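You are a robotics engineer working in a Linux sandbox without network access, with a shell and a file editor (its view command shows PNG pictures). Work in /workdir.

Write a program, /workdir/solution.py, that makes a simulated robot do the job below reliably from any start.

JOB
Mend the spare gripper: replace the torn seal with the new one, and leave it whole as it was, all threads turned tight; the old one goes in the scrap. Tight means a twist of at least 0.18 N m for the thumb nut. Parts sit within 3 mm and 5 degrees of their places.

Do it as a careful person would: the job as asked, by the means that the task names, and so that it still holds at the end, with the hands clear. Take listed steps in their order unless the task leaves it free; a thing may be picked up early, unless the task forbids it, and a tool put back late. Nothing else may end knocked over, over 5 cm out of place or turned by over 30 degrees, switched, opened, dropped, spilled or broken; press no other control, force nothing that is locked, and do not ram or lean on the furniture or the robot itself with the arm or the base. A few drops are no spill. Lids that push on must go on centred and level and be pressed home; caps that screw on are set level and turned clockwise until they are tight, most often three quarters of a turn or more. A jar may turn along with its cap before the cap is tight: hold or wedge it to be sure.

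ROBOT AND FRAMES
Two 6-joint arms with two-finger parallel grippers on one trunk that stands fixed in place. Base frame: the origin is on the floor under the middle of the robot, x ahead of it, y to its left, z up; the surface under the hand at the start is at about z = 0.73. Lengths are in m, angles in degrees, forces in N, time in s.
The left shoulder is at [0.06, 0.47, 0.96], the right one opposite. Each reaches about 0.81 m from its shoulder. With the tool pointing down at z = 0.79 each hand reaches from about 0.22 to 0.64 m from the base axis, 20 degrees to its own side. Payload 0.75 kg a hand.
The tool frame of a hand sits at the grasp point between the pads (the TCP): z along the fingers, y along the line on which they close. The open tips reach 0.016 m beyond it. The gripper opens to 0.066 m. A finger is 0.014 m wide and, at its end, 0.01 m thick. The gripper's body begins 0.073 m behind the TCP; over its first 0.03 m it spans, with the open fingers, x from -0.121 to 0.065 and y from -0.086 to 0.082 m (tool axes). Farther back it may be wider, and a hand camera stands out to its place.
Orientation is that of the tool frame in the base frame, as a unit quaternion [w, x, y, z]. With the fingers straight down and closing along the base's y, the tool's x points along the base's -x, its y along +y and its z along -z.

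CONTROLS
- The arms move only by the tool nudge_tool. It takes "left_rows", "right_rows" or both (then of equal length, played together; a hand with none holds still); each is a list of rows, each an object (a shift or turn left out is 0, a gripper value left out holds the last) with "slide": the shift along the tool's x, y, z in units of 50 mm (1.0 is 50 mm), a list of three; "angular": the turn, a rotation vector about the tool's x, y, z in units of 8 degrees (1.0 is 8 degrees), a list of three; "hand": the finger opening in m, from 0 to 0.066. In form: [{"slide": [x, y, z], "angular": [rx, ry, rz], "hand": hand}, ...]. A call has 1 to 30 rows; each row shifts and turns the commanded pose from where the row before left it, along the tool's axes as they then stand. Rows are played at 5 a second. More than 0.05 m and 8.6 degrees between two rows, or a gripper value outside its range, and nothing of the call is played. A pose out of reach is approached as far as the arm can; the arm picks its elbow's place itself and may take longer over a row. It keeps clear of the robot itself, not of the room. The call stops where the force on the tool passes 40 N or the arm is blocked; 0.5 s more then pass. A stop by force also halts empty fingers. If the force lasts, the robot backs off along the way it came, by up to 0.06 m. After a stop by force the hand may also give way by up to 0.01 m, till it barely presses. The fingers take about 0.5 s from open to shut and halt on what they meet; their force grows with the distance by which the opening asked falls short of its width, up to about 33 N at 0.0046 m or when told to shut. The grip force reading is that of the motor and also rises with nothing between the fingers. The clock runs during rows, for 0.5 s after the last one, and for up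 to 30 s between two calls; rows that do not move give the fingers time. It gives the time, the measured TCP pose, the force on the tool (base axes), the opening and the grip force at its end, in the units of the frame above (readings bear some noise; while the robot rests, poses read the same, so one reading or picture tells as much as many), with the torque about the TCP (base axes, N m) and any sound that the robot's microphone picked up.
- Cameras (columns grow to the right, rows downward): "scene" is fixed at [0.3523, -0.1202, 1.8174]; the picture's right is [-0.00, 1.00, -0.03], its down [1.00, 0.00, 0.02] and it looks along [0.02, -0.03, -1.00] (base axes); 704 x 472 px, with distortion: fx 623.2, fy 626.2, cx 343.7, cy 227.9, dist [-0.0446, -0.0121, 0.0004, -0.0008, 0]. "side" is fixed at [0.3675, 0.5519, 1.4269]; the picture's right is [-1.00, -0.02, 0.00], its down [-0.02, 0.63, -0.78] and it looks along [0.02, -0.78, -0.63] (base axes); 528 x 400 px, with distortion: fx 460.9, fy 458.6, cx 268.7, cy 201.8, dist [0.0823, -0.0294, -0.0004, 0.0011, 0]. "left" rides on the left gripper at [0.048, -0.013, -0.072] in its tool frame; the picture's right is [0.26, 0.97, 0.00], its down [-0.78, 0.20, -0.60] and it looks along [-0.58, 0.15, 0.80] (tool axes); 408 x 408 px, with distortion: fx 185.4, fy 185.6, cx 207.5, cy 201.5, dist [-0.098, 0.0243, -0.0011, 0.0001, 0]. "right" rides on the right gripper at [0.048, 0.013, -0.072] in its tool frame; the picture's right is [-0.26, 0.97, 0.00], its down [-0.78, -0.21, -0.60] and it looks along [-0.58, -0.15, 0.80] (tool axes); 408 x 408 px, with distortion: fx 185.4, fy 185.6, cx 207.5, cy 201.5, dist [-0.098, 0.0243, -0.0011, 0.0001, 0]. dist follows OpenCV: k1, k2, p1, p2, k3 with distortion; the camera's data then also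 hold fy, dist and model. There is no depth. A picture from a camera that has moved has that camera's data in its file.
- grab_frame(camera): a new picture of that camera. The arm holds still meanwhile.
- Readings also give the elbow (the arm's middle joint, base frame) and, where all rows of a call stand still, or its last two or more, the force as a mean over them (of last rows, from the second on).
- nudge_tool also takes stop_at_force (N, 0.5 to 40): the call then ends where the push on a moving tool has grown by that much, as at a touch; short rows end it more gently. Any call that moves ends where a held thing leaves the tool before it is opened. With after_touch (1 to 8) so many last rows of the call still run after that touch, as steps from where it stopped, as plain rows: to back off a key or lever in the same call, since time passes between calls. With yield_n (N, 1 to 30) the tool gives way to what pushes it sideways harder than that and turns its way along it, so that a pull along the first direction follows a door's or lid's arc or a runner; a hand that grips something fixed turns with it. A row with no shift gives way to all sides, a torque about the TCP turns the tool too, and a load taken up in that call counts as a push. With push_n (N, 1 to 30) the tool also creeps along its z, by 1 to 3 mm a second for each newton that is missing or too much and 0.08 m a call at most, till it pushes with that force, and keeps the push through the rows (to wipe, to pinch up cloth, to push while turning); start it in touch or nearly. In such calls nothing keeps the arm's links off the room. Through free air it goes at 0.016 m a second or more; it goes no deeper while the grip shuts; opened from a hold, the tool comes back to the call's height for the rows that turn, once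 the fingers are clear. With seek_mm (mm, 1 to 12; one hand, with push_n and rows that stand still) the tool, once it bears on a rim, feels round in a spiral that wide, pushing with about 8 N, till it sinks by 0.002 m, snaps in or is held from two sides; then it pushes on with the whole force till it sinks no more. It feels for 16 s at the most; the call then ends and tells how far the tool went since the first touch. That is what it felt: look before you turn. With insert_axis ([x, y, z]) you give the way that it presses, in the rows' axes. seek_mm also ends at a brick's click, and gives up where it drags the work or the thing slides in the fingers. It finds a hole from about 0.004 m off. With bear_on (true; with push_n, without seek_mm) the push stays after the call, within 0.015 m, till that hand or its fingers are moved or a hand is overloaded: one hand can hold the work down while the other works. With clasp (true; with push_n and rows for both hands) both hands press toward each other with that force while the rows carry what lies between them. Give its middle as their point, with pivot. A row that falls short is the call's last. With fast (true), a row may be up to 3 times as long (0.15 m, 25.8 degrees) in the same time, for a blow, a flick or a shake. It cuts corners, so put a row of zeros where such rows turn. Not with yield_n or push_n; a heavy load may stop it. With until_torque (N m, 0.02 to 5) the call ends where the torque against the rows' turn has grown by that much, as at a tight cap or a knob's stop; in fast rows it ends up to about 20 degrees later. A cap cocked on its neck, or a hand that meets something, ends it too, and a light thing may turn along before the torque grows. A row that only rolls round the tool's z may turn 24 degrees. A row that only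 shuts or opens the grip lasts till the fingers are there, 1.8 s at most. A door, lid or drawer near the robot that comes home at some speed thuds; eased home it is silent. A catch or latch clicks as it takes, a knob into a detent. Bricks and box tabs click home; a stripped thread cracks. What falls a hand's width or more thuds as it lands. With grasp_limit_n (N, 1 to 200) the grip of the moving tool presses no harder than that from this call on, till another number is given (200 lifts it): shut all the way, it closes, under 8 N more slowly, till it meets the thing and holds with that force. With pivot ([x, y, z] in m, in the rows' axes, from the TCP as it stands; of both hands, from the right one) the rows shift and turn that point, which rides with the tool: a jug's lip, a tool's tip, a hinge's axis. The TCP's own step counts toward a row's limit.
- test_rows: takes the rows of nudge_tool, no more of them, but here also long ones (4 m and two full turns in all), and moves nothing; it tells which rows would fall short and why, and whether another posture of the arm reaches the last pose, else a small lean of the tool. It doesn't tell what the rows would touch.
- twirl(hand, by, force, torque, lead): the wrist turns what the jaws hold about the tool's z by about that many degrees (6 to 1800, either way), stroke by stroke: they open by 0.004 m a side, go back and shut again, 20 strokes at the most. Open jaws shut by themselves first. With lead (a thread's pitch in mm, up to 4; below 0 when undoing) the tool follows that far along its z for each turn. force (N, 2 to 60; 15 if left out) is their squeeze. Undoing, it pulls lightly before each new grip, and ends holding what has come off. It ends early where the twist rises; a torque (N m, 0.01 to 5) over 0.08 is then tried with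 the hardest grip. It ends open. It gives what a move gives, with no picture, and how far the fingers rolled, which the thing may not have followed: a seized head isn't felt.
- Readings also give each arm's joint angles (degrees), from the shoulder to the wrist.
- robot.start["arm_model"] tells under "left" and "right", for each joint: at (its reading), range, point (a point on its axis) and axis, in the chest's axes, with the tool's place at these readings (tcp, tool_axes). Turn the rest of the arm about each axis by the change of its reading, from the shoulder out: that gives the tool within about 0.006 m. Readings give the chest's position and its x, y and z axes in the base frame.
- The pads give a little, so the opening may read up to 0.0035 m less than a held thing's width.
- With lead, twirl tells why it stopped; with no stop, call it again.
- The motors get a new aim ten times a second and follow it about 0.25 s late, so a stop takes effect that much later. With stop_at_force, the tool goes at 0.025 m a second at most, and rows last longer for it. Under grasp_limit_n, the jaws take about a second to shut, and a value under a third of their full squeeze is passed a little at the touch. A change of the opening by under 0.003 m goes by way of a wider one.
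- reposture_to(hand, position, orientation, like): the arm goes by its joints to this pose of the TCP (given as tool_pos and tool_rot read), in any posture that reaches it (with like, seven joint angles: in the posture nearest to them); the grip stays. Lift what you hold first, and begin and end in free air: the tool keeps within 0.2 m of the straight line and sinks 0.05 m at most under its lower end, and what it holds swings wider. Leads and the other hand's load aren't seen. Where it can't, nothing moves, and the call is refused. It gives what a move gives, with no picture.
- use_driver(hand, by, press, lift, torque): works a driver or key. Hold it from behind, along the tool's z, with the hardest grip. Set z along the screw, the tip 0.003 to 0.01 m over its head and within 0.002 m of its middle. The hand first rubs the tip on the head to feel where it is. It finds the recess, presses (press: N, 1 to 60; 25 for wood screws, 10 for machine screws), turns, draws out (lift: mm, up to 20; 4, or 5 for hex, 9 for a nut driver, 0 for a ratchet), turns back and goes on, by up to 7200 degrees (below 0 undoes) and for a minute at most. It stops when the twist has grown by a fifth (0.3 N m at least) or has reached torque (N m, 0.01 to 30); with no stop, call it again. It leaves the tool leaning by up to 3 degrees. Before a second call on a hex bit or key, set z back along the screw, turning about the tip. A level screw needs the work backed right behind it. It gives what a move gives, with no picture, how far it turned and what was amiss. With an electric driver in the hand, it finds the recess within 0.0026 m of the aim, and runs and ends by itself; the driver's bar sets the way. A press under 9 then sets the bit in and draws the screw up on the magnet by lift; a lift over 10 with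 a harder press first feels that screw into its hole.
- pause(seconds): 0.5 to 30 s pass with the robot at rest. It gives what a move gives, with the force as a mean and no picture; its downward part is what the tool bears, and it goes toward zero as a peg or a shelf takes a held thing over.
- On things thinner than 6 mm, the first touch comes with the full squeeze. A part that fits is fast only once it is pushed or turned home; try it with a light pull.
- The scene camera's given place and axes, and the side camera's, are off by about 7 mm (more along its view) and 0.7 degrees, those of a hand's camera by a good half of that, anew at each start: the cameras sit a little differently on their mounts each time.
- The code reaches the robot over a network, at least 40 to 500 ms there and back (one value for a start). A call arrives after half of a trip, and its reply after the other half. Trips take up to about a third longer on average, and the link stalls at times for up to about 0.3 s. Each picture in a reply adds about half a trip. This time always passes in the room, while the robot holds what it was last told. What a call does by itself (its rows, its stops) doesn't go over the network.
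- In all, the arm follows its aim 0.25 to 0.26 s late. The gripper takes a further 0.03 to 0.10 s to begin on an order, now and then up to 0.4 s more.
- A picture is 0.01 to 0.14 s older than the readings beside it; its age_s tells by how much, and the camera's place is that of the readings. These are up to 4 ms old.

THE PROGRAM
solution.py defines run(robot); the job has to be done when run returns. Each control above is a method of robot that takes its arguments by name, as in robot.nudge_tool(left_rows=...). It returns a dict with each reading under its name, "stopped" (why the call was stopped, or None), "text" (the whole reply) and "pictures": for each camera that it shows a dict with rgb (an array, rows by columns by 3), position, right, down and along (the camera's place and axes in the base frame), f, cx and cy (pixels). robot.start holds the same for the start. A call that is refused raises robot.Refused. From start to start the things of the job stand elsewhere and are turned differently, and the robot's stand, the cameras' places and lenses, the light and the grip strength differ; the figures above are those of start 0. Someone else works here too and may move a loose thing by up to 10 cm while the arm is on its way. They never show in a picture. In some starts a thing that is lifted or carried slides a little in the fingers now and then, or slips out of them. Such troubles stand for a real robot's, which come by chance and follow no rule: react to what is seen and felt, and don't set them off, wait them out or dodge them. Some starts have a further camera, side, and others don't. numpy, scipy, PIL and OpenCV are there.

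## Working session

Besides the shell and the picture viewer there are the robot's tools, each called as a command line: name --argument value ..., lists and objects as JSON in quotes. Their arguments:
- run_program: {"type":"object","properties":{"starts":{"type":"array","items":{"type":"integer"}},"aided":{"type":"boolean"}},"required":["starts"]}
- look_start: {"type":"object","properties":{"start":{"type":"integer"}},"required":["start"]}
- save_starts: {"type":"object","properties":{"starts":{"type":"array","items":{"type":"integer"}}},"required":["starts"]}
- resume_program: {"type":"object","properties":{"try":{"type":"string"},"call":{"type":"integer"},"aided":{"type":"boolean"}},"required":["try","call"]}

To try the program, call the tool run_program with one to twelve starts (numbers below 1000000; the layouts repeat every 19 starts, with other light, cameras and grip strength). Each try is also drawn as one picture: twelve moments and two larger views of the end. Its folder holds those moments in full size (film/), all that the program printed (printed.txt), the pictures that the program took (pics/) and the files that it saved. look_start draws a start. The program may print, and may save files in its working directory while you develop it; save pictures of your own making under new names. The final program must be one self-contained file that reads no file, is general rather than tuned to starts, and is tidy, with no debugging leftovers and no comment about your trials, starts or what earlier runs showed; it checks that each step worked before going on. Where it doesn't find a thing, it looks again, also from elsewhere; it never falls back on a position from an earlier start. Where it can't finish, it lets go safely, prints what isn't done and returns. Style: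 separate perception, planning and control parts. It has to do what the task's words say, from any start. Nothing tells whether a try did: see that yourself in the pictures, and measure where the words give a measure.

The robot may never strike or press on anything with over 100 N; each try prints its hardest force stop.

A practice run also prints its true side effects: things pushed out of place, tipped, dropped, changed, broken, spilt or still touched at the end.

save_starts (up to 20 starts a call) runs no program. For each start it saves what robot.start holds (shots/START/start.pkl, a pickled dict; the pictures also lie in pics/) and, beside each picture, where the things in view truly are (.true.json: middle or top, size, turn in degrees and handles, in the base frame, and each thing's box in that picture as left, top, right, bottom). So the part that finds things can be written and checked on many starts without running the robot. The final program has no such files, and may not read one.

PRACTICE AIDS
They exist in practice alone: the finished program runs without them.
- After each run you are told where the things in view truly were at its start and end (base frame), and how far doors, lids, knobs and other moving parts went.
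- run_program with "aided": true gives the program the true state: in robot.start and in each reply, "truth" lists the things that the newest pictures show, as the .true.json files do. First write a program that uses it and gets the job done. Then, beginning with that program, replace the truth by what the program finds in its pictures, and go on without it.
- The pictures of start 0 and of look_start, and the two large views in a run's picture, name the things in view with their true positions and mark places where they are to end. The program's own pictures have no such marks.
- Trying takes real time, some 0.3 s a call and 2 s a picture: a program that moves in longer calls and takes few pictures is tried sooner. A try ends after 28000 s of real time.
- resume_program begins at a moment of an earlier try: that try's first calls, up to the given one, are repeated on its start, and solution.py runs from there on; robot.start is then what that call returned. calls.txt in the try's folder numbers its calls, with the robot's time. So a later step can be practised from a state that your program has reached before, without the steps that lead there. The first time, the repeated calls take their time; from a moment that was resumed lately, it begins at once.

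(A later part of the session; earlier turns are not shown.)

```bash
cd /workdir; sed -n 261,420p src/f_planning.py; cat src/f_rake.py src/g_arm.py
```

```text
             for x in (0, 5, -5) for y in (0, 14, -14) for tilt in (0, 8, -8, 16, -16, 24, -24)
             for alike in TORN_SEAL.alike]
    return sorted(goals, key=lambda goal: goal[0])


def distance_to_lane(points, start, end):
    lane = end - start
    part = np.clip(np.sum((points - start) * lane, -1) / (np.sum(lane * lane, -1) + 1e-9), 0, 1)
    return np.linalg.norm(points - start - part[..., None] * lane, axis=-1)


def spot_costs(bench, thing, spots, near):
    """Spots cost more the longer the ways to and from them are, and the more they are in other things' ways."""
    kind, home = thing.kind, bench.stand[:2, 3]
    out = np.linalg.norm(spots - home, axis=1)
    cost = (0.5 if kind.slab else 0.25) * (out + np.linalg.norm(spots - near[:2], axis=1)) + np.maximum(out - 0.33, 0)
    for other in bench.things:
        for place in (None if other.seated else bench.where(other), other.spot) if other is not thing else ():
            if place is not None:
                there, sizes = place[:2, 3], np.minimum([kind.radius, other.kind.radius], 0.06)
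                tall = (kind is FINGER) != (other.kind is FINGER)
                away = np.minimum(distance_to_lane(spots, home, there), distance_to_lane(there, home, spots))
                cost += (2 if tall else 0.5) * np.maximum(sizes.max() + 35 * MM - away, 0)
                cost += 6 * np.maximum(sizes.sum() + (80 if tall and (kind.slab or other.kind.slab) else 45) * MM - np.linalg.norm(spots - there, axis=1), 0)
    return cost


def table_goals(bench, thing, worker, arm, terrain, rest, near):
    """Poses on the bare table that the arm reaches, and from which the worker can take the thing on."""
    kind, roomy = thing.kind, Terrain(bench, thing, 10 * MM)
    onward = ready_grasps(kind, 0.04) if rest[2, 2] > 0.9 else grasps_for(kind, kind.rests[int(rest[2, 2] < -0.9)])
    spots = lattice(*(np.arange(low, high, 0.01) for low, high in zip(MAP_LOW, MAP_HIGH)), [bench.level])
    reach = np.max([np.linalg.norm((spots - each.linkage.shoulder)[:, :2], axis=1) for each in (worker, arm)], 0)
    usable = (terrain.empty[cells(spots)] > (35 if kind.slab else 25) * MM) & (reach < 0.6)
    spots, reach = spots[usable], reach[usable]
    costs = spot_costs(bench, thing, spots[:, :2], near) + np.maximum(reach - 0.48, 0) + 6 * np.maximum(reach - 0.54, 0)
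    costs += 3 * np.maximum(55 * MM - terrain.empty[cells(spots)], 0) + 3 * np.maximum(0.115 - terrain.airy[cells(spots)], 0)
    turns = [turn(z=yaw * DEG) @ rest for yaw in range(0, 360, 15 if kind.slab else 30)]
    footprints = np.array([apply(T, thing_points(kind)) for T in turns])
    goals, tried = [], np.zeros((0, 3))
    for k in np.argsort(costs):
        if sum(cost < costs[k] + 0.1 for cost, _ in goals) > 90 or len(tried) > 120:
            break
        if np.all(np.linalg.norm(tried - spots[k], axis=1) > 19 * MM):
            tried = np.r_[tried, spots[k:k + 1]]
            for j in np.flatnonzero(terrain.empty[cells(spots[k] + footprints)].min(1) > 12 * MM):
                goal = shift(*spots[k]) @ turns[j]
                again = (extra + cost for ground, extra in ((roomy, 0), (terrain, 0.3))
                         for cost, _, _ in feasible_grasps(worker, thing, goal, ground, onward) if cost < 0.45)
                goals += [(costs[k] + cost, goal) for cost in islice(again, 1)]
    return sorted(goals, key=lambda goal: goal[0])


def plan_move(bench, arms, thing, destination):
    """The next move toward the destination: straight there, or else to the table for a better grasp."""
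    worker, kind, terrain = arms[0], thing.kind, Terrain(bench, thing)
    place = bench.where(thing) if thing.seated else terrain.grounded(kind, bench.where(thing))
    if destination != "table":
        goals, grasps = ((seat_goals(bench, thing), ready_grasps(kind)) if destination == "seat" else
                         (tray_goals(bench), GRASPS[kind]))
        plan = plan_transfer(worker, thing, place, goals, terrain, grasps)
        if plan:
            plan.final = True
            return plan
    for rest in kind.rests:
        grasps, plans = grasps_for(kind, rest), []
        for arm in arms:
            if any(feasible_grasps(arm, thing, place, terrain, grasps)):
                goals = table_goals(bench, thing, worker, arm, terrain, rest, place[:3, 3])
                plans.append(plan_transfer(arm, thing, place, goals, terrain, grasps))
        if any(plans):
            return min(filter(None, plans), key=lambda plan: plan.cost)
    return None


def reserve_spots(bench, worker, helper):
    """Keeps the nearest room for the cover plate, and room where the new seal can change hands."""
    for thing, arm in ((bench.seal, helper), (bench.plate, worker)):
        near, terrain = bench.where(thing)[:3, 3], Terrain(bench, thing)
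        goals = table_goals(bench, thing, worker, arm, terrain, thing.kind.rests[0], near)
        thing.spot = goals[0][1] if goals else None


def way_out(arm, bench):
    """The shortest level shift that brings a held thing out from under the spare gripper's body, or None."""
    points = apply(inv(bench.stand) @ arm.tool @ arm.held.T, thing_points(arm.held.thing.kind))
    points = points[points[:, 2] < BODY_TOP - 10 * MM]
    if not len(points):
        return None
    outward = np.arctan2(*points.mean(0)[1::-1])
    terrain, hand = Terrain(bench), hand_points(arm.width)
    for distance in np.arange(0, 0.1, 3 * MM):
        for angle in outward + np.array([0, 20, -20, 40, -40, 60, -60]) * DEG:
            away = distance * rot((0, 0, angle))[:, 0]
            if np.all(np.abs(points + away)[:, :2] < PLATE.hull.max(0)[:2] + 9 * MM, 1).any():
                continue
            move = shift(*bench.stand[:3, :3] @ away)
            if not distance or terrain.clearance(shift(z=6 * MM) @ move @ arm.tool, hand) > -3 * MM:
                return move if distance else None
    return None


def inward(points):
    """The shift along y that brings the points well within the sides of the work space."""
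    limit = SIDE - 8 * MM
    return max(-limit - points[:, 1].min(), 0) + min(limit - points[:, 1].max(), 0)


def route(arm, goal, terrain, points, margin):
    """Poses that lead to the goal as low as they can, drawn taut over whatever is in the way."""
    track = [arm.tool, *trace(arm.tool, goal, arm.angles_for, 12 * MM)]
    aside = [0, *(inward(apply(T, points)) for T in track[1:-1]), 0]
    track = [shift(y=y) @ T for y, T in zip(aside, track)]
    heights = [min(T[2, 3] + max(0.0, margin - terrain.clearance(T, points)),
                   max(track[0][2, 3], goal[2, 3], terrain.level + 0.27 - (points @ T[2, :3]).min())) for T in track]
    poses, here = [], 0
    while True:
        poses.append(shift(z=heights[here] - track[here][2, 3]) @ track[here])
        if here == len(track) - 1:
            return poses
        ahead = 1 + np.flatnonzero([*aside[here + 1:-1], 1])[0]
        slopes = (np.array(heights[here + 1:][:ahead]) - heights[here]) / np.arange(1, ahead + 1)
        here += 1 + np.flatnonzero(slopes > slopes.max() - 0.1 * MM)[-1]


def viewpoint(arm, target, height, terrain, yaw=0.0):
    """A pose from which the hand's camera has a point in sight: over it, or as near as the arm gets. Or None."""
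    outward = unit(target[:2] - arm.linkage.shoulder[:2])
    facing, points = np.arctan2(outward[1], outward[0]), loaded_points(arm, OPEN)
    for back in np.arange(0, 0.26, 0.03):
        T = upright((*(target[:2] - back * outward), terrain.level + height), yaw + facing * min(back / 0.09, 1)) @ FLIP
        T = shift(z=np.clip(30 * MM - terrain.clearance(T, points), 0, max(0.33 - height, 0))) @ T
        if strain(arm, T) < 0.06 and terrain.clearance(T, points) > 20 * MM:
            return T
    return None


def search_pattern(centre):
    """Looks that cover ever wider rings round a point, as (target, height, yaw, radius)."""
    def ring(radius, angles):
        targets = [centre + radius * rot((0, 0, angle * DEG))[:, 0] for angle in angles]
        return np.maximum(targets, (PLATFORM[:, 0].max() + 0.03, -SIDE, 0))

    angles = np.array([180, 60, -60, 120, -120, 0])
    return [(centre, 0.2, 0, 0.12), (centre, 0.2, 90, 0.15), (centre, 0.2, -90, 0.15),
            *((target, 0.2, 0, 0.15) for target in ring(0.11, angles)),
            *((target, 0.28, 0, 0.2) for target in ring(0.22, angles)),
            *((target, 0.15, angle / 2, 0.15) for target, angle in zip(ring(0.08, angles - 30), angles - 30)),
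            *((target, 0.24, 45, 0.2) for target in ring(0.33, range(0, 360, 40)))]


def home_of(arm):
    return upright((0.3, 0.75 * arm.linkage.shoulder[1], TABLE + 0.32)) @ FLIP


# ----------------------------------------------------------------------------
# Planning: sweeping a thing out of a nook that the hand does not fit into
# ----------------------------------------------------------------------------

def openness(arms, point, terrain):
    """The share of the ways round in which a hand could stand upright on the table at a point."""
    poses = [upright((*point[:2], terrain.level + 25 * MM), yaw * DEG) @ FLIP for yaw in range(0, 360, 30)]
    return np.mean([terrain.clearance(T, hand_points(OPEN)) > 0 and min(strain(arm, T) for arm in arms) < 0.06
                    for T in poses])


def pushes(bench, arms, thing, terrain):
    """The straight ways over which a thing can slide, as (direction, length), those that end most in the open first."""
    points, tight = apply(bench.where(thing), thing_points(thing.kind)), Terrain(bench, thing, 0.0)
    middle, base = points.mean(0), points[:, 2].min() - bench.level

    def snags(move):
        return np.sum((tight.floor[cells(points + move)] > base + 3 * MM) | ~bench.inland[cells(points + move)])

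    found = []
    for angle in np.arange(0, 360, 15) * DEG:
        way = rot((0, 0, angle))[:, 0]
        for length in np.arange(0.01, 0.25, 0.01):
            if snags(length * way) > snags(0):
                break
            if length > 0.025:
                end = middle + length * way
                out = min(np.linalg.norm((end - bench.stand[:3, 3])[:2]), 0.15)
                found.append((np.sqrt(openness(arms, end, terrain)) + 3 * out - 1.2 * length, way, length))
    return [entry[1:] for entry in sorted(found, key=lambda entry: -entry[0])]


def rake_grasps(kind):
    """Grasps on a slab's end that let it reach far beyond the finger tips, the farthest first."""
    def beyond(grasp):
        return apply(inv(grasp.T), kind.hull)[:, 2].max()

    return sorted((grasp for grasp in GRASPS[kind] if beyond(grasp) > 70 * MM), key=lambda grasp: -beyond(grasp))


def rake_stroke(arm, hold, points, way, length, before, after):
    """The tool's poses for one stroke that pushes the points along: over its start, start, end and over its end."""
    blade, back = thing_points(hold.thing.kind), inv(hold.T)
    load = np.r_[hand_points(hold.grasp.width), apply(hold.T, blade)]
    hanging = turn(x=-np.pi / 2 * np.sign(-back[1, 3]))
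    frame = upright((*points.mean(0)[:2], after.level), np.arctan2(way[1], way[0]) - np.pi / 2)
    points = apply(inv(frame), points)
    for aside, tilt, flip in product(mm(0, 9, -9, 18, -18), (20, -20, 35, -35, 5, -5, 50, -50), (0, np.pi)):
        slab = turn(x=tilt * DEG) @ turn(z=flip) @ hanging
        edge = apply(slab, blade)
        edge = edge[edge[:, 2] < edge[:, 2].min() + 14 * MM]
        offset = shift(aside - edge[:, 0].mean(), points[:, 1].min() - 9 * MM - edge[:, 1].max(), 3 * MM - edge[:, 2].min())
        start = frame @ offset @ slab @ back
        if not points_down(start) or after.room(start, load) < -9 * MM:
            continue
        stroke = [shift(*way * part) @ start for part in np.linspace(0, length + 9 * MM, 8)]
        rise = max(0.0, -min(after.room(T, load) for T in stroke), -before.room(start, load))
        up = (start @ hold.T)[:3, 1] * np.sign((start @ hold.T)[2, 1])
        start, end = shift(z=rise) @ start, shift(z=rise) @ stroke[-1]
        poses = [shift(*45 * MM * up) @ start, start, end, shift(*45 * MM * up - 8 * MM * way) @ end]
        if (rise < min(points[:, 2].max(), 22 * MM) - 8 * MM and max(strain(arm, T) for T in poses) < 0.1 and
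                before.clearance(poses[0], load) > 0 and after.clearance(poses[3], load) > 0 and
                before.room(start, load) > -0.5 * MM and all(forearm_clear(arm, T, before) for T in poses[1:3])):
            return poses
    return None


def plan_sweep(bench, arms, thing):
    """How to take a loose seal or plate as a rake, and the stroke that it then makes; or None."""
    before, after, rakes = Terrain(bench), Terrain(bench, thing), []
    for slab, arm in product((bench.torn, bench.plate, bench.seal), arms):
        if slab is not thing and slab.loose is not None:
            terrain = Terrain(bench, slab)
            place = terrain.grounded(slab.kind, bench.where(slab))
            grasps = feasible_grasps(arm, slab, place, terrain, rake_grasps(slab.kind))
            rakes += [Plan(arm, hold, place, T, place, cost) for cost, T, hold in islice(grasps, 2)]
    points = apply(bench.where(thing), thing_points(thing.kind))
    for (way, length), plan in product(pushes(bench, arms, thing, after)[:150], rakes):
        stroke = rake_stroke(plan.arm, plan.hold, points, way, length, before, after)
        if stroke:
            return plan, stroke
    return None


# ----------------------------------------------------------------------------
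# Control: one arm
# ----------------------------------------------------------------------------

class Trouble(Exception):
    """A step did not work."""


class Slipped(Trouble):
    """The held thing has left the jaws."""


class Missing(Exception):
    """A thing is nowhere to be seen."""


def reading_pose(reply, side):
    w, x, y, z = reply[side + "_tool_rot"]
    return pose(reply[side + "_tool_pos"], Rotation.from_quat([x, y, z, w]).as_matrix())


class Friction:
    """Kalman filter over how far each joint's command must lie from its reading: by its sag, and by its play either
    way. The rows are relative, so it also finds by how much the robot's command has drifted from the one kept here."""

    PLAY = np.array([0.14, 0.55, 0.36, 0.15, 0.19, 0.18]) * DEG
    STRAY = np.array([0.08, 0.2, 0.18, 0.08, 0.12, 0.1]) * DEG
    WEIGHT = np.array([-1.15, -0.3, -0.4, 0.55]) * DEG

    def __init__(self, linkage):
        self.linkage = linkage
        self.state = np.r_[np.zeros(6), self.PLAY, self.WEIGHT]
        self.covariance = np.diag(np.r_[self.STRAY, 0.22 * self.PLAY, np.full(4, 0.2 * DEG), np.zeros(6)] ** 2)

    @staticmethod
    def slope(q, way):
        upper, fore = np.sin(q[1]), np.sin(q[1] + q[2])
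        weight = np.zeros((6, 4))
        weight[1], weight[2, 2] = (upper, fore, 0, way[1] * max(upper, 0)), fore
        return np.c_[np.eye(6), np.diag(way), weight]

    def aim(self, q, way=np.zeros(6)):
        """The command that brings joints, each moving its way, to these angles; with no way, the one that rests there."""
        return q + self.slope(q, way) @ self.state

    def doubt_command(self, q, angles):
        lever = self.linkage.jacobian(q, np.zeros(3)) * angles
        self.covariance[-6:, -6:] += lever @ lever.T

    def learn(self, q, way, short, travel):
        """Takes in how far each joint fell short of its aim after a move in free air; returns the command's drift."""
        keep = np.r_[np.full(6, np.exp(-0.1 - travel / (10 * DEG))), np.ones(16)]
        P = self.covariance * np.outer(keep, keep)
        P[:6, :6] += np.diag((1 - keep[:6] ** 2) * self.STRAY ** 2)
        moved = np.abs(way) == 1
        slope = np.c_[self.slope(q, way), -np.linalg.inv(self.linkage.jacobian(q, np.zeros(3)))][moved]
        doubt = slope @ P @ slope.T + np.eye(moved.sum()) * (0.06 * DEG) ** 2
        gain, limit = P @ slope.T @ np.linalg.inv(doubt), 3 * np.sqrt(np.diag(doubt))
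        state = np.r_[self.state, np.zeros(6)]
        state = keep * state + gain @ np.clip(short[moved] + slope @ (state - keep * state), -limit, limit)
        state[6:12] = np.clip(state[6:12], 0.5 * self.PLAY, 1.8 * self.PLAY)
        self.state, self.covariance = state[:-6], P - gain @ slope @ P
        return step(state[-6:])


class Arm:
    """Moves one hand to true poses in spite of its joints' offsets, sag and friction."""

    def __init__(self, robot, side, linkage, calibration):
        self.robot, self.side, self.linkage, self.calibration = robot, side, linkage, calibration
        self.reply = robot.start
        self.given_mount = inv(reading_pose(self.reply, side)) @ Picture(robot.start["pictures"][side]).reported
        self.mount = self.given_mount
        self.friction = Friction(linkage)
        self.command = linkage.tool(self.friction.aim(self.q))
        self.friction.doubt_command(self.q, 0.7 * DEG)
        self.held = None
        self.heard = ""
        self.sightings = 0

    @property
    def q(self):
        return self.linkage.angles(reading_pose(self.reply, self.side))

    @property
    def tool(self):
        return self.calibration.true_tool(self.side, self.q)

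    @property
    def width(self):
        return self.reply[self.side + "_gripper_width"]

    @property
    def force(self):
        return np.array(self.reply[self.side + "_wrist_force"])

    @property
    def twist(self):
        """The torque that resists a clockwise roll."""
        return -reading_pose(self.reply, self.side)[:3, 2] @ self.reply[self.side + "_moment"]

    def angles_for(self, T):
        return self.calibration.angles_for(self.side, T)

    def look(self):
        return View(self, self.robot.grab_frame(camera=self.side)["pictures"][self.side])

    def send(self, rows, **options):
        """Plays rows of (twist, opening); returns why the arm stopped early, if it did."""
        for first in range(0, len(rows), 30):
            batch, command = [], self.command
            for move, opening in rows[first:first + 30]:
                batch.append({"slide": (move[:3] / 0.05).tolist(), "angular": (move[3:] / (8 * DEG)).tolist()})
                if opening is not None:
                    batch[-1]["hand"] = float(opening)
                command = command @ step(move)
            self.reply = self.robot.nudge_tool(**{self.side + "_rows": batch}, **options)
            stopped = self.reply["stopped"]
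            self.command = reading_pose(self.reply, self.side) if stopped else command
            self.friction.doubt_command(self.q, 1.5 * Friction.PLAY if stopped else 0.025 * DEG)
            self.heard += " " + str(self.reply.get("heard") or "")
            if self.held and (self.width < 6 * MM or "left the tool" in (stopped or "")):
                raise Slipped(f"the {self.held.thing.name} slipped out of the jaws")
            if stopped:
                return stopped
        return None

    def rows_to(self, aims, opening=None):
        """The rows that command these angles one after another."""
        rows, here = [], self.command
        for q in aims:
            target = self.linkage.tool(q)
            whole = gap(here, target)
            parts = int(np.ceil(max(np.linalg.norm(whole[:3]) / 0.048, np.linalg.norm(whole[3:]) / (8.4 * DEG), 1e-6)))
            for remaining in range(parts, 0, -1):
                move = gap(here, target) / remaining
                rows.append((move, None if rows else opening))
                here = here @ step(move)
        return rows

    def follow(self, path, opening=None, free=True, **options):
        """Runs along a list of angles, leading each joint by its friction, and relaxes at the end."""
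        start = here = self.q
        way, aims = np.zeros(6), []
        for q in path:
            way, here = np.clip(way + (q - here) / (0.05 * DEG), -1, 1), q
            aims.append(self.friction.aim(q, way))
        stopped = self.send(self.rows_to([*aims, aims[-1], aims[-1], self.friction.aim(here)], opening), **options)
        if free and not stopped:
            self.command = self.friction.learn(here, way, here - self.q, np.abs(here - start)[:3].max()) @ self.command
        return stopped

    def glide(self, *legs, **options):
        """Moves the tool along straight legs, each a pose and a pace per row, with eased corners and ends."""
        track = [self.tool]
        for T, pace in legs:
            track += trace(track[-1], T, self.angles_for, pace)
        return self.follow(eased(np.array([self.q, *map(self.angles_for, track[1:])])), **options)

    def relax(self, opening=None):
        """Takes the push off the hand where it stands, and then sets the jaws."""
        rows = self.rows_to([self.friction.aim(self.q)])
        self.send(rows if opening is None else [*rows, (np.zeros(6), opening), (np.zeros(6), None)])

    def grip(self, opening):
        """Sets the jaws, a little higher up if their tips catch on what is under them; returns how wide they stand."""
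        for _ in range(3):
            if not self.send([(np.zeros(6), opening), (np.zeros(6), None)]):
                return self.width
            self.sink(-1.5 * MM)
        raise Trouble(f"the {self.side} jaws are blocked")

    def roll(self, angle, rate=22 * DEG, **options):
        count = int(np.ceil(abs(angle) / rate))
        return self.send([(np.r_[np.zeros(5), angle / count], None)] * count, **options)

    def lever(self, point):
        """How a point of the tool moves, and the tool turns, with each joint."""
        return self.linkage.jacobian(self.q, apply(reading_pose(self.reply, self.side), point))

    def settle(self, T, point=(0, 0, 0), across=1.0 * MM, height=1.5 * MM, spin=1.0 * DEG, tries=3, free=True):
        """Brings a point of the tool to where it is with the tool at T, by the shoulder and the wrist if they can."""
        for left in range(tries, -1, -1):
            now = self.tool
            miss = np.r_[apply(T, point) - apply(now, point), rotvec(T[:3, :3] @ now[:3, :3].T)]
            sideways, askew = np.linalg.norm(miss[:2]), np.linalg.norm(miss[3:5]) > 1.6 * DEG
            if sideways < across and abs(miss[2]) < height and abs(miss[5]) < spin and not askew:
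                return True
            if not left:
                return False
            change = self.angles_for(T) - self.q
            if not askew and sideways < 3 * MM and abs(miss[2]) < 6 * MM:
                used = [True, True, abs(miss[2]) > 0.8 * height, abs(miss[5]) > 0.6 * spin]
                joints, axes = np.array([3, 4, 1, 5])[used], np.array([0, 1, 2, 5])[used]
                change = np.zeros(6)
                change[joints] = np.linalg.lstsq(self.lever(point)[np.ix_(axes, joints)], miss[axes], rcond=None)[0]
            if self.follow([self.q + change], free=free):
                return False

    def lifted(self, T, height):
        """The pose from which the shoulder alone lowers the tool by that height to T."""
        q = self.angles_for(T)
        q[1] += height / self.linkage.jacobian(q)[2, 1]
        return self.calibration.true_tool(self.side, q)

    def sink(self, depth):
        """Lowers the tool by the shoulder alone, so that the other joints' friction cannot bend its way."""
        change = np.eye(6)[1] * -depth / self.lever(np.zeros(3))[2, 1]
        return self.follow([self.q + part * change for part in (0.25, 0.5, 0.75, 1)], free=False)

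    def stir(self, depth, point, centre, radius):
        """Bears down like sink while the wrist leads a point of the tool in a spiral round a centre nearby."""
        lever = self.lever(point)
        down = np.eye(6)[1] * -depth / lever[2, 1]
        sideways = np.eye(6)[:, 3:5] @ np.linalg.inv(lever[:2, 3:5])
        spiral = [radius * np.sin(np.pi * part) * rot((0, 0, 6 * np.pi * part))[:2, 0] for part in np.linspace(0, 1, 22)]
        return self.follow([self.q + down + sideways @ (centre + offset) for offset in spiral], free=False)
```

```bash
cd /workdir; cat src/h_skills.py src/z_job.py
```

```text
# ----------------------------------------------------------------------------
# Control: what the hands can do
# ----------------------------------------------------------------------------

CRUISE, CAREFUL, GENTLE = 32 * MM, 9 * MM, 5 * MM       # the tool's way in one row
SAG = 9 * MM                                             # how far a held thing may slide or droop on its way
PRESS = 3 * MM                                           # how far a thing is aimed beyond where it comes to rest
BORNE = 9                                                # N from below, beyond which it surely has
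STROKE, NUT_CLEAR = 155 * DEG, 34 * MM                   # half a stroke of the wrist; the jaws' opening between strokes
SNUG, FIRM, TIGHT = 0.12, 0.23, 0.31                     # N m beyond the wrist's own friction


class Hands:
    """Looks, takes, carries, fits and screws, with one hand over the bench at a time."""

    def __init__(self, bench, arms):
        self.bench, self.arms, self.eyes = bench, arms, Eyes(bench)
        self.headroom = 18 * MM

    def travel(self, arm, goal, opening=None, free=True):
        """Goes to a pose over whatever is in the way."""
        for other in self.arms:
            if other is not arm:
                self.go_home(other)
        self.cross(arm, goal, opening, free)

    def cross(self, arm, goal, opening=None, free=True):
        points = loaded_points(arm, max(arm.width, opening or 0))
        rise, *way = route(arm, goal, Terrain(self.bench), points, self.headroom + (SAG if arm.held else 0))
        if arm.glide((rise, CAREFUL), *((T, CRUISE) for T in way), (goal, CAREFUL), opening=opening, free=free):
            self.headroom += 15 * MM
            self.bench.shun(goal[:3, 3])
            raise Trouble(f"the {arm.side} hand met something on its way")

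    def go_home(self, arm):
        if np.linalg.norm(arm.tool[:3, 3] - home_of(arm)[:3, 3]) > 40 * MM:
            self.cross(arm, home_of(arm))

    def look_at(self, arm, target, height, yaw=0.0):
        """A view of a point from that high over the table, or None if the arm cannot get one."""
        T = viewpoint(arm, target, height, Terrain(self.bench), yaw)
        if T is None:
            return None
        self.travel(arm, T, None if arm.held else OPEN)
        return arm.look()

    def look_past(self, arm, T):
        """A view from beside a pose, so that the held thing does not hide what is under it."""
        self.travel(arm, min((T @ shift(y=side * 60 * MM) for side in (1, -1)), key=lambda T: T[0, 3]))
        return arm.look()

    def find(self, thing):
        """Looks for a thing round where it was last seen, from one place after another."""
        for target, height, yaw, radius in search_pattern(thing.last_seen):
            arm = min([arm for arm in self.arms if arm.held] or self.arms,
                      key=lambda arm: np.linalg.norm(target - arm.linkage.shoulder) + 0.1 * self.arms.index(arm))
            view = self.look_at(arm, target, height, yaw * DEG)
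            for leaning in (False, True) if view else ():
                T = self.eyes.search(view, thing, target, radius, leaning)
                if T is not None:
                    return self.bench.note(thing, T)
        raise Missing(f"the {thing.name} cannot be found")

    def confirm(self, view, thing):
        if not self.eyes.verify(view, thing):
            raise Trouble(f"the {thing.name} is not where it was")

    def reach(self, plan):
        """Brings the open jaws round a thing; returns the tool's aim."""
        arm, hold, thing = plan.arm, plan.hold, plan.hold.thing
        thing.tried.append(plan.tool)
        self.travel(arm, backed(plan.tool, hover_height(hold)), hold.grasp.opening)
        self.confirm(arm.look(), thing)
        moved = gap(plan.place, self.bench.where(thing))
        if np.linalg.norm(moved[:3]) > 9 * MM or np.linalg.norm(moved[3:]) > 9 * DEG:
            raise Trouble(f"the {thing.name} lies otherwise than planned")
        T = plan.place @ step(moved) @ inv(plan.place) @ plan.tool
        above = backed(T, hover_height(hold) - 22 * MM)
        arm.glide((above, CAREFUL))
        arm.settle(above, across=1.8 * MM, height=5 * MM, spin=2 * DEG)
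        stopped = arm.glide((T, CAREFUL), free=False)
        if not stopped:
            arm.settle(T, across=2 * MM, height=1.2 * MM, spin=3 * DEG, tries=2, free=False)
        if stopped or gap(arm.tool, T)[2] > 6.5 * MM:
            raise Trouble(f"the jaws met something on their way to the {thing.name}")
        return T

    def take(self, plan):
        arm, hold, thing = plan.arm, plan.hold, plan.hold.thing
        T = self.reach(plan)
        if thing.kind is NUT and thing.seated:
            self.unscrew(arm, thing)
            hold.T = shift(z=arm.tool[2, 3] - self.bench.where(thing)[2, 3] - hold.T[2, 3]) @ hold.T
        elif abs(arm.grip(0) - hold.grasp.width) < 3 * MM:
            hold.T = shift(*gap(arm.tool, T)[:3] * (1, 0, 1)) @ hold.T
        else:
            raise Trouble(f"the jaws did not close well on the {thing.name}")
        arm.held, thing.tried = hold, []
        self.bench.lose(thing, arm.tool[:3, 3])
        move = way_out(arm, self.bench)
        if move is not None:
            raised = shift(z=7 * MM) @ arm.tool
            arm.glide((raised, GENTLE), (move @ raised, GENTLE), free=False)

    def let_go(self, arm):
        """Opens the jaws without first easing off, backs away and looks at what was left there; returns that view."""
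        hold, thing = arm.held, arm.held.thing
        self.bench.note(thing, tidied(thing.kind, arm.tool @ hold.T))
        arm.held = None
        arm.grip(hold.grasp.release)
        arm.glide((backed(arm.tool, hover_height(hold)), CAREFUL))
        view = arm.look()
        self.confirm(view, thing)
        return view

    def set_down(self, arm, goal):
        T = goal @ inv(arm.held.T)
        self.travel(arm, shift(z=14 * MM) @ T)
        for height in (PRESS / 2, -PRESS):
            if arm.glide((shift(z=height) @ T, GENTLE), free=False) or arm.force[2] > BORNE:
                break
        return self.let_go(arm)

    def scrap(self, arm, goal):
        """Lays the held thing into the tray, after a look past it to see that the tray is still there."""
        bench, hold = self.bench, arm.held
        view = self.look_past(arm, shift(z=70 * MM) @ goal @ inv(hold.T))
        self.eyes.check_hold(view)
        if not self.eyes.verify(view, bench.tray):
            self.find(bench.tray)
        goal, _ = best_goal(arm, hold, arm.tool, tray_goals(bench), Terrain(bench))
        if goal is None:
            raise Trouble(f"the {hold.thing.name} cannot go into the tray as it is held")
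        self.confirm(self.set_down(arm, goal), bench.tray)

    def fit(self, arm, goal):
        """Threads the held part on to its posts or studs and lets it go on its seat."""
        hold, bench, thing = arm.held, self.bench, arm.held.thing
        seat = bench.seat_of(thing)
        seat = min((seat @ alike for alike in thing.kind.alike), key=lambda T: np.linalg.norm(gap(bench.stand @ T, goal)))
        gates = {NUT: [STUD_TOP], FINGER: [POST_TOP]}.get(thing.kind, [POST_TOP, STUD_TOP])

        def tool_at(height):
            return bench.stand @ shift(z=height - seat[2, 3]) @ seat @ inv(hold.T)

        def height():
            return (arm.tool @ hold.T)[2, 3] - bench.level

        def passes(gate, radii):
            T = arm.lifted(tool_at(gate), 3.5 * MM)
            if np.linalg.norm(gap(arm.tool, T)[:3]) > 5 * MM:
                arm.glide((T, GENTLE))
            arm.settle(T, hold.T[:3, 3], across=0.7 * MM, height=2 * MM, spin=0.5 * MM / thing.kind.radius)
            for attempt in range(3):
                depth = height() - gate + (4 + attempt) * MM
                miss = apply(tool_at(gate), hold.T[:3, 3]) - apply(arm.tool, hold.T[:3, 3])
                arm.stir(depth, hold.T[:3, 3], miss[:2], radii[attempt]) if attempt else arm.sink(depth)
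                if height() < gate - 2.5 * MM:
                    return True
            return False

        for again, radii in enumerate((mm(0, 1.5, 3), mm(0, 3, 4.5), mm(0, 3, 6))):
            if again and thing.kind.slab:
                self.eyes.sight_stand(self.look_past(arm, tool_at(gates[0] + 45 * MM)))
            self.travel(arm, tool_at(gates[0] + 22 * MM))
            view = arm.look()
            if not self.eyes.check_hold(view):
                raise Trouble(f"the {thing.name} has shifted in the jaws")
            self.eyes.sight_stand(view)
            if strain(arm, tool_at(seat[2, 3])) == np.inf or tool_at(0)[2, 2] > -np.cos(30 * DEG):
                raise Trouble(f"the {thing.name} sits too crooked in the jaws")
            if all(passes(gate, radii) for gate in gates):
                break
        else:
            raise Trouble(f"the {thing.name} does not go on")
        arm.heard = ""
        if thing.kind is not NUT:
            for beyond in mm(5, 8, 11, 14):
                arm.glide((tool_at(seat[2, 3] - beyond), GENTLE), free=False)
                if clicked(arm) if thing.kind is FINGER else height() < seat[2, 3] + 1.5 * MM:
                    break
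        self.let_go(arm)
        thing.fast = thing.seated and (thing.kind is not NUT) and (thing.kind is not FINGER or clicked(arm))

    def sweep_out(self, thing, plan, stroke):
        """Takes a slab by its end, sweeps a thing into the open with it and lays it back."""
        arm, (over, start, end, away) = plan.arm, stroke
        self.take(plan)
        self.travel(arm, over)
        arm.glide((start, GENTLE), free=False)
        tip = max(apply(plan.hold.T, thing_points(plan.hold.thing.kind)), key=lambda point: point[2])
        arm.settle(start, tip, across=3 * MM, height=2 * MM, spin=3 * DEG, tries=2, free=False)
        self.bench.lose(thing, self.bench.where(thing)[:3, 3] + end[:3, 3] - start[:3, 3])
        if arm.glide((end, GENTLE), free=False) or arm.glide((away, CAREFUL), free=False):
            raise Trouble(f"the {thing.name} cannot be swept that way")
        self.set_down(arm, plan.goal)

    def regrip(self, arm, nut, roll):
        """Opens the jaws a little, rolls the wrist back and takes the nut again."""
        arm.relax(NUT_CLEAR)
        over = (self.bench.stand @ nut.seat)[:3, 3]
        T = arm.tool
        T[:3, 3] = *over[:2], np.clip(T[2, 3], over[2] + 20 * MM, over[2] + 24 * MM)
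        arm.settle(T, across=2.5 * MM, height=1.5 * MM, tries=2, free=False)
        arm.roll(roll - arm.q[5])
        if abs(arm.grip(0) - 2 * NUT_RADIUS) > 3.5 * MM:
            raise Trouble("the jaws did not close well on the thumb nut")

    def unscrew(self, arm, nut):
        """Turns a nut back till it follows a light pull; ends with the jaws shut on it."""
        for _ in range(20):
            self.regrip(arm, nut, STROKE)
            arm.roll(-2 * STROKE)
            nut.turned -= STROKE - arm.q[5]
            if nut.turned < -0.05 * NUT_THREAD:
                nut.fast, nut.turned, before = False, 0.0, arm.tool
                arm.sink(-8 * MM)
                if arm.tool[2, 3] - before[2, 3] > 2 * MM:
                    return arm.glide((before, GENTLE), free=False)
        raise Trouble("a thumb nut does not come off")

    def screw_down(self, arm, nut):
        """Turns a nut on till it is tight; one that binds too soon is turned back and started anew."""
        idle = []
        for _ in range(20):
            self.regrip(arm, nut, -STROKE)
            while arm.q[5] < STROKE - 15 * DEG:
                before = arm.q[5]
                stopped = arm.roll(min(STROKE - before, 200 * DEG), 8 * DEG, until_torque=SNUG)
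                nut.turned += arm.q[5] - before
                if not stopped:
                    idle.append(arm.twist)
                elif self.draws_tight(arm, np.clip(np.median(idle), 0.03, 0.1) if idle else 0.1):
                    if nut.turned > 0.7 * NUT_THREAD:
                        return
                    return self.unscrew(arm, nut)
        raise Trouble("a thumb nut does not get tight")

    @staticmethod
    def draws_tight(arm, friction):
        """Turns on in small steps; true if the twist grows to the full, or if the jaws slip round at nearly that."""
        peak = 0
        for count in range(20):
            arm.roll(3 * DEG)
            twist = arm.twist - friction
            peak = max(peak, twist)
            if twist > TIGHT or (peak > FIRM and twist < peak - SNUG):
                return True
            if arm.q[5] > STROKE + 8 * DEG or (count > 2 and twist < SNUG / 2):
                break
        return False

    def tighten(self, plan):
        arm, nut = plan.arm, plan.hold.thing
        self.reach(plan)
        self.screw_down(arm, nut)
        arm.relax(NUT_CLEAR)
        arm.glide((backed(arm.tool, hover_height(plan.hold)), CAREFUL))
        if not nut.turned:
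            raise Trouble("a thumb nut did not start straight")
        nut.fast = True
        self.eyes.sight_stand(arm.look())

    def recover(self, trouble):
        """After a step that failed: puts down what is still held and backs away with open jaws."""
        for arm in self.arms:
            hold = arm.held
            if hold and not isinstance(trouble, Slipped):
                arm.relax()
                terrain, kind = Terrain(self.bench), hold.thing.kind
                for rest in kind.rests:
                    goals = table_goals(self.bench, hold.thing, self.arms[0], arm, terrain, rest, arm.tool[:3, 3])
                    goal, _ = best_goal(arm, hold, arm.tool, goals, terrain)
                    if goal is not None:
                        return self.set_down(arm, goal)
                room = terrain.clearance(arm.tool, loaded_points(arm, arm.width))
                arm.glide((shift(z=-max(room, 0)) @ arm.tool, CAREFUL), free=False)
            if hold:
                self.bench.lose(hold.thing, arm.tool[:3, 3])
                arm.held = None
            if Terrain(self.bench).clearance(arm.tool, hand_points(arm.width)) < 15 * MM or hold:
                arm.relax(min(OPEN, max(arm.width, 20 * MM) + 10 * MM))
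                arm.glide((backed(arm.tool, 40 * MM), CAREFUL), free=False)


def clicked(arm):
    """Whether a catch was heard to take, and not to come undone since."""
    return arm.heard.rfind("snap") > arm.heard.rfind("pop")


# ----------------------------------------------------------------------------
# The job
# ----------------------------------------------------------------------------

class Job:
    """Takes the spare gripper apart, changes its seal and puts it together again."""

    ATTEMPTS = 12

    def __init__(self, robot):
        start, sides = robot.start, ("right", "left")
        chest = pose(start["chest position"], Rotation.from_matrix(np.array(start["chest axes"]).T).as_matrix())
        linkages = {side: Linkage(start["arm_model"][side], chest) for side in sides}
        calibration = Calibration(linkages, {side: linkages[side].angles(reading_pose(start, side)) for side in sides})
        self.robot, self.bench = robot, Bench(calibration)
        self.arms = [Arm(robot, side, linkages[side], calibration) for side in sides]
        self.hands = Hands(self.bench, self.arms)
        bench = self.bench
        self.steps = [*((thing, "table") for thing in (*bench.fingers, *bench.nuts, bench.plate)), (bench.torn, "tray"),
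                      *((thing, "seat") for thing in (bench.seal, bench.plate, *bench.nuts, *bench.fingers)),
                      (bench.torn, "tray")]

    def survey(self):
        """Finds the spare gripper, calibrates both hands on it, finds the tray and the new seal and maps the table."""
        bench, hands, eyes, views = self.bench, self.hands, self.hands.eyes, []
        for arm in self.arms:
            first = View(arm, self.robot.start["pictures"][arm.side])
            arm.glide((home_of(arm), CRUISE), opening=OPEN)
            views.append(arm.look())
            arm.mount = fit_mount(arm, [first, views[-1]])
        for x, y in ((0.33, -0.15), (0.33, 0.15), (0.42, -0.2), (0.42, 0.2), (0.3, 0), (0.4, -0.4), (0.4, 0.4)):
            arm = self.arms[y > 0]
            hands.go_home(self.arms[y <= 0])
            arm.glide((upright((x, y, TABLE + 0.33)) @ FLIP, CRUISE))
            views.append(arm.look())
            if eyes.sight_stand(views[-1]):
                break
        else:
            raise Missing("the spare gripper cannot be found")
        self.arms.sort(key=lambda arm: np.linalg.norm(arm.linkage.shoulder - bench.stand[:3, 3]))
        worker, helper = self.arms
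        for arm, aside, height, yaw in ((worker, (-0.02, -0.03), 0.28, 90), (worker, (-0.02, 0.03), 0.28, -90),
                                        (helper, (0, 0), 0.3, 0), (helper, (-0.06, 0.05), 0.26, 25)):
            view = hands.look_at(arm, bench.stand[:3, 3] + (*aside, 0), height, yaw * DEG)
            if view:
                eyes.sight_stand(view)
                views.append(view)
        for thing in (bench.tray, bench.seal):
            sightings = (eyes.search(view, thing, view.camera[:3, 3], 0.35) for view in views[::-1 if thing.seat is not None else 1])
            T = next((T for T in sightings if T is not None), None)
            if T is None:
                thing.last_seen = bench.stand[:3, 3] + (0, 0.2 if thing is bench.seal else -0.2, 0)
                hands.find(thing)
            else:
                bench.note(thing, T)
        T = bench.where(bench.seal)
        bench.note(bench.seal, upright((*T[:2, 3], bench.level + BLOCK_HIGH), yaw_of(T)))
        bench.chart(view.top(bench.level) for view in views)
        reserve_spots(bench, worker, helper)

    def arrived(self, thing, destination):
        if destination == "seat":
            return thing.seated and thing.fast
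        if thing.seated:
            return False
        if destination == "tray":
            return self.bench.in_tray(thing) == 1
        return self.bench.height_of(thing) < 12 * MM and self.bench.in_tray(thing) == 0

    def advance(self, thing, destination):
        """Makes one move toward the destination."""
        hands = self.hands
        plan = plan_move(self.bench, self.arms, thing, destination)
        if plan is None:
            sweep = plan_sweep(self.bench, self.arms, thing)
            if sweep:
                return hands.sweep_out(thing, *sweep)
            if thing is not self.bench.torn and self.bench.torn.loose is not None and self.bench.in_tray(self.bench.torn):
                return self.advance(self.bench.torn, "table")
            self.bench.lose(thing, self.bench.where(thing)[:3, 3])
            raise Trouble(f"there is no way to take the {thing.name}")
        if destination == "seat" and thing.seated and thing.kind is NUT:
            return hands.tighten(plan)
        hands.take(plan)
        if not plan.final:
            hands.set_down(plan.arm, plan.goal)
        elif destination == "tray":
            hands.scrap(plan.arm, plan.goal)
        else:
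            hands.fit(plan.arm, plan.goal)

    def bring(self, thing, destination):
        """Gets a thing to the table, into the tray or fast on its seat, in as many moves as it takes."""
        trouble = None
        for _ in range(self.ATTEMPTS):
            try:
                if trouble:
                    self.hands.recover(trouble)
                trouble = None
                for wanted in (self.bench.tray, thing):
                    if self.bench.where(wanted) is None:
                        self.hands.find(wanted)
                if self.arrived(thing, destination):
                    return
                self.advance(thing, destination)
            except (Trouble, self.robot.Refused) as error:
                print("trying again:", error)
                trouble = error
        raise Trouble(f"the {thing.name} could not be brought to the {destination}")

    def mend(self):
        self.survey()
        while self.steps:
            self.bring(*self.steps[0])
            self.steps.pop(0)

    def withdraw(self, trouble):
        try:
            self.hands.recover(trouble)
        except (Trouble, self.robot.Refused) as error:
            print(error)
        for arm in self.arms:
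            self.hands.go_home(arm)


def run(robot):
    job, trouble = Job(robot), None
    try:
        job.mend()
    except (Trouble, Missing, robot.Refused) as error:
        trouble = error
        print("stopped:", error)
    job.withdraw(trouble)
    for thing, destination in job.steps:
        print(f"not done: {thing.name} to the {destination}")
```

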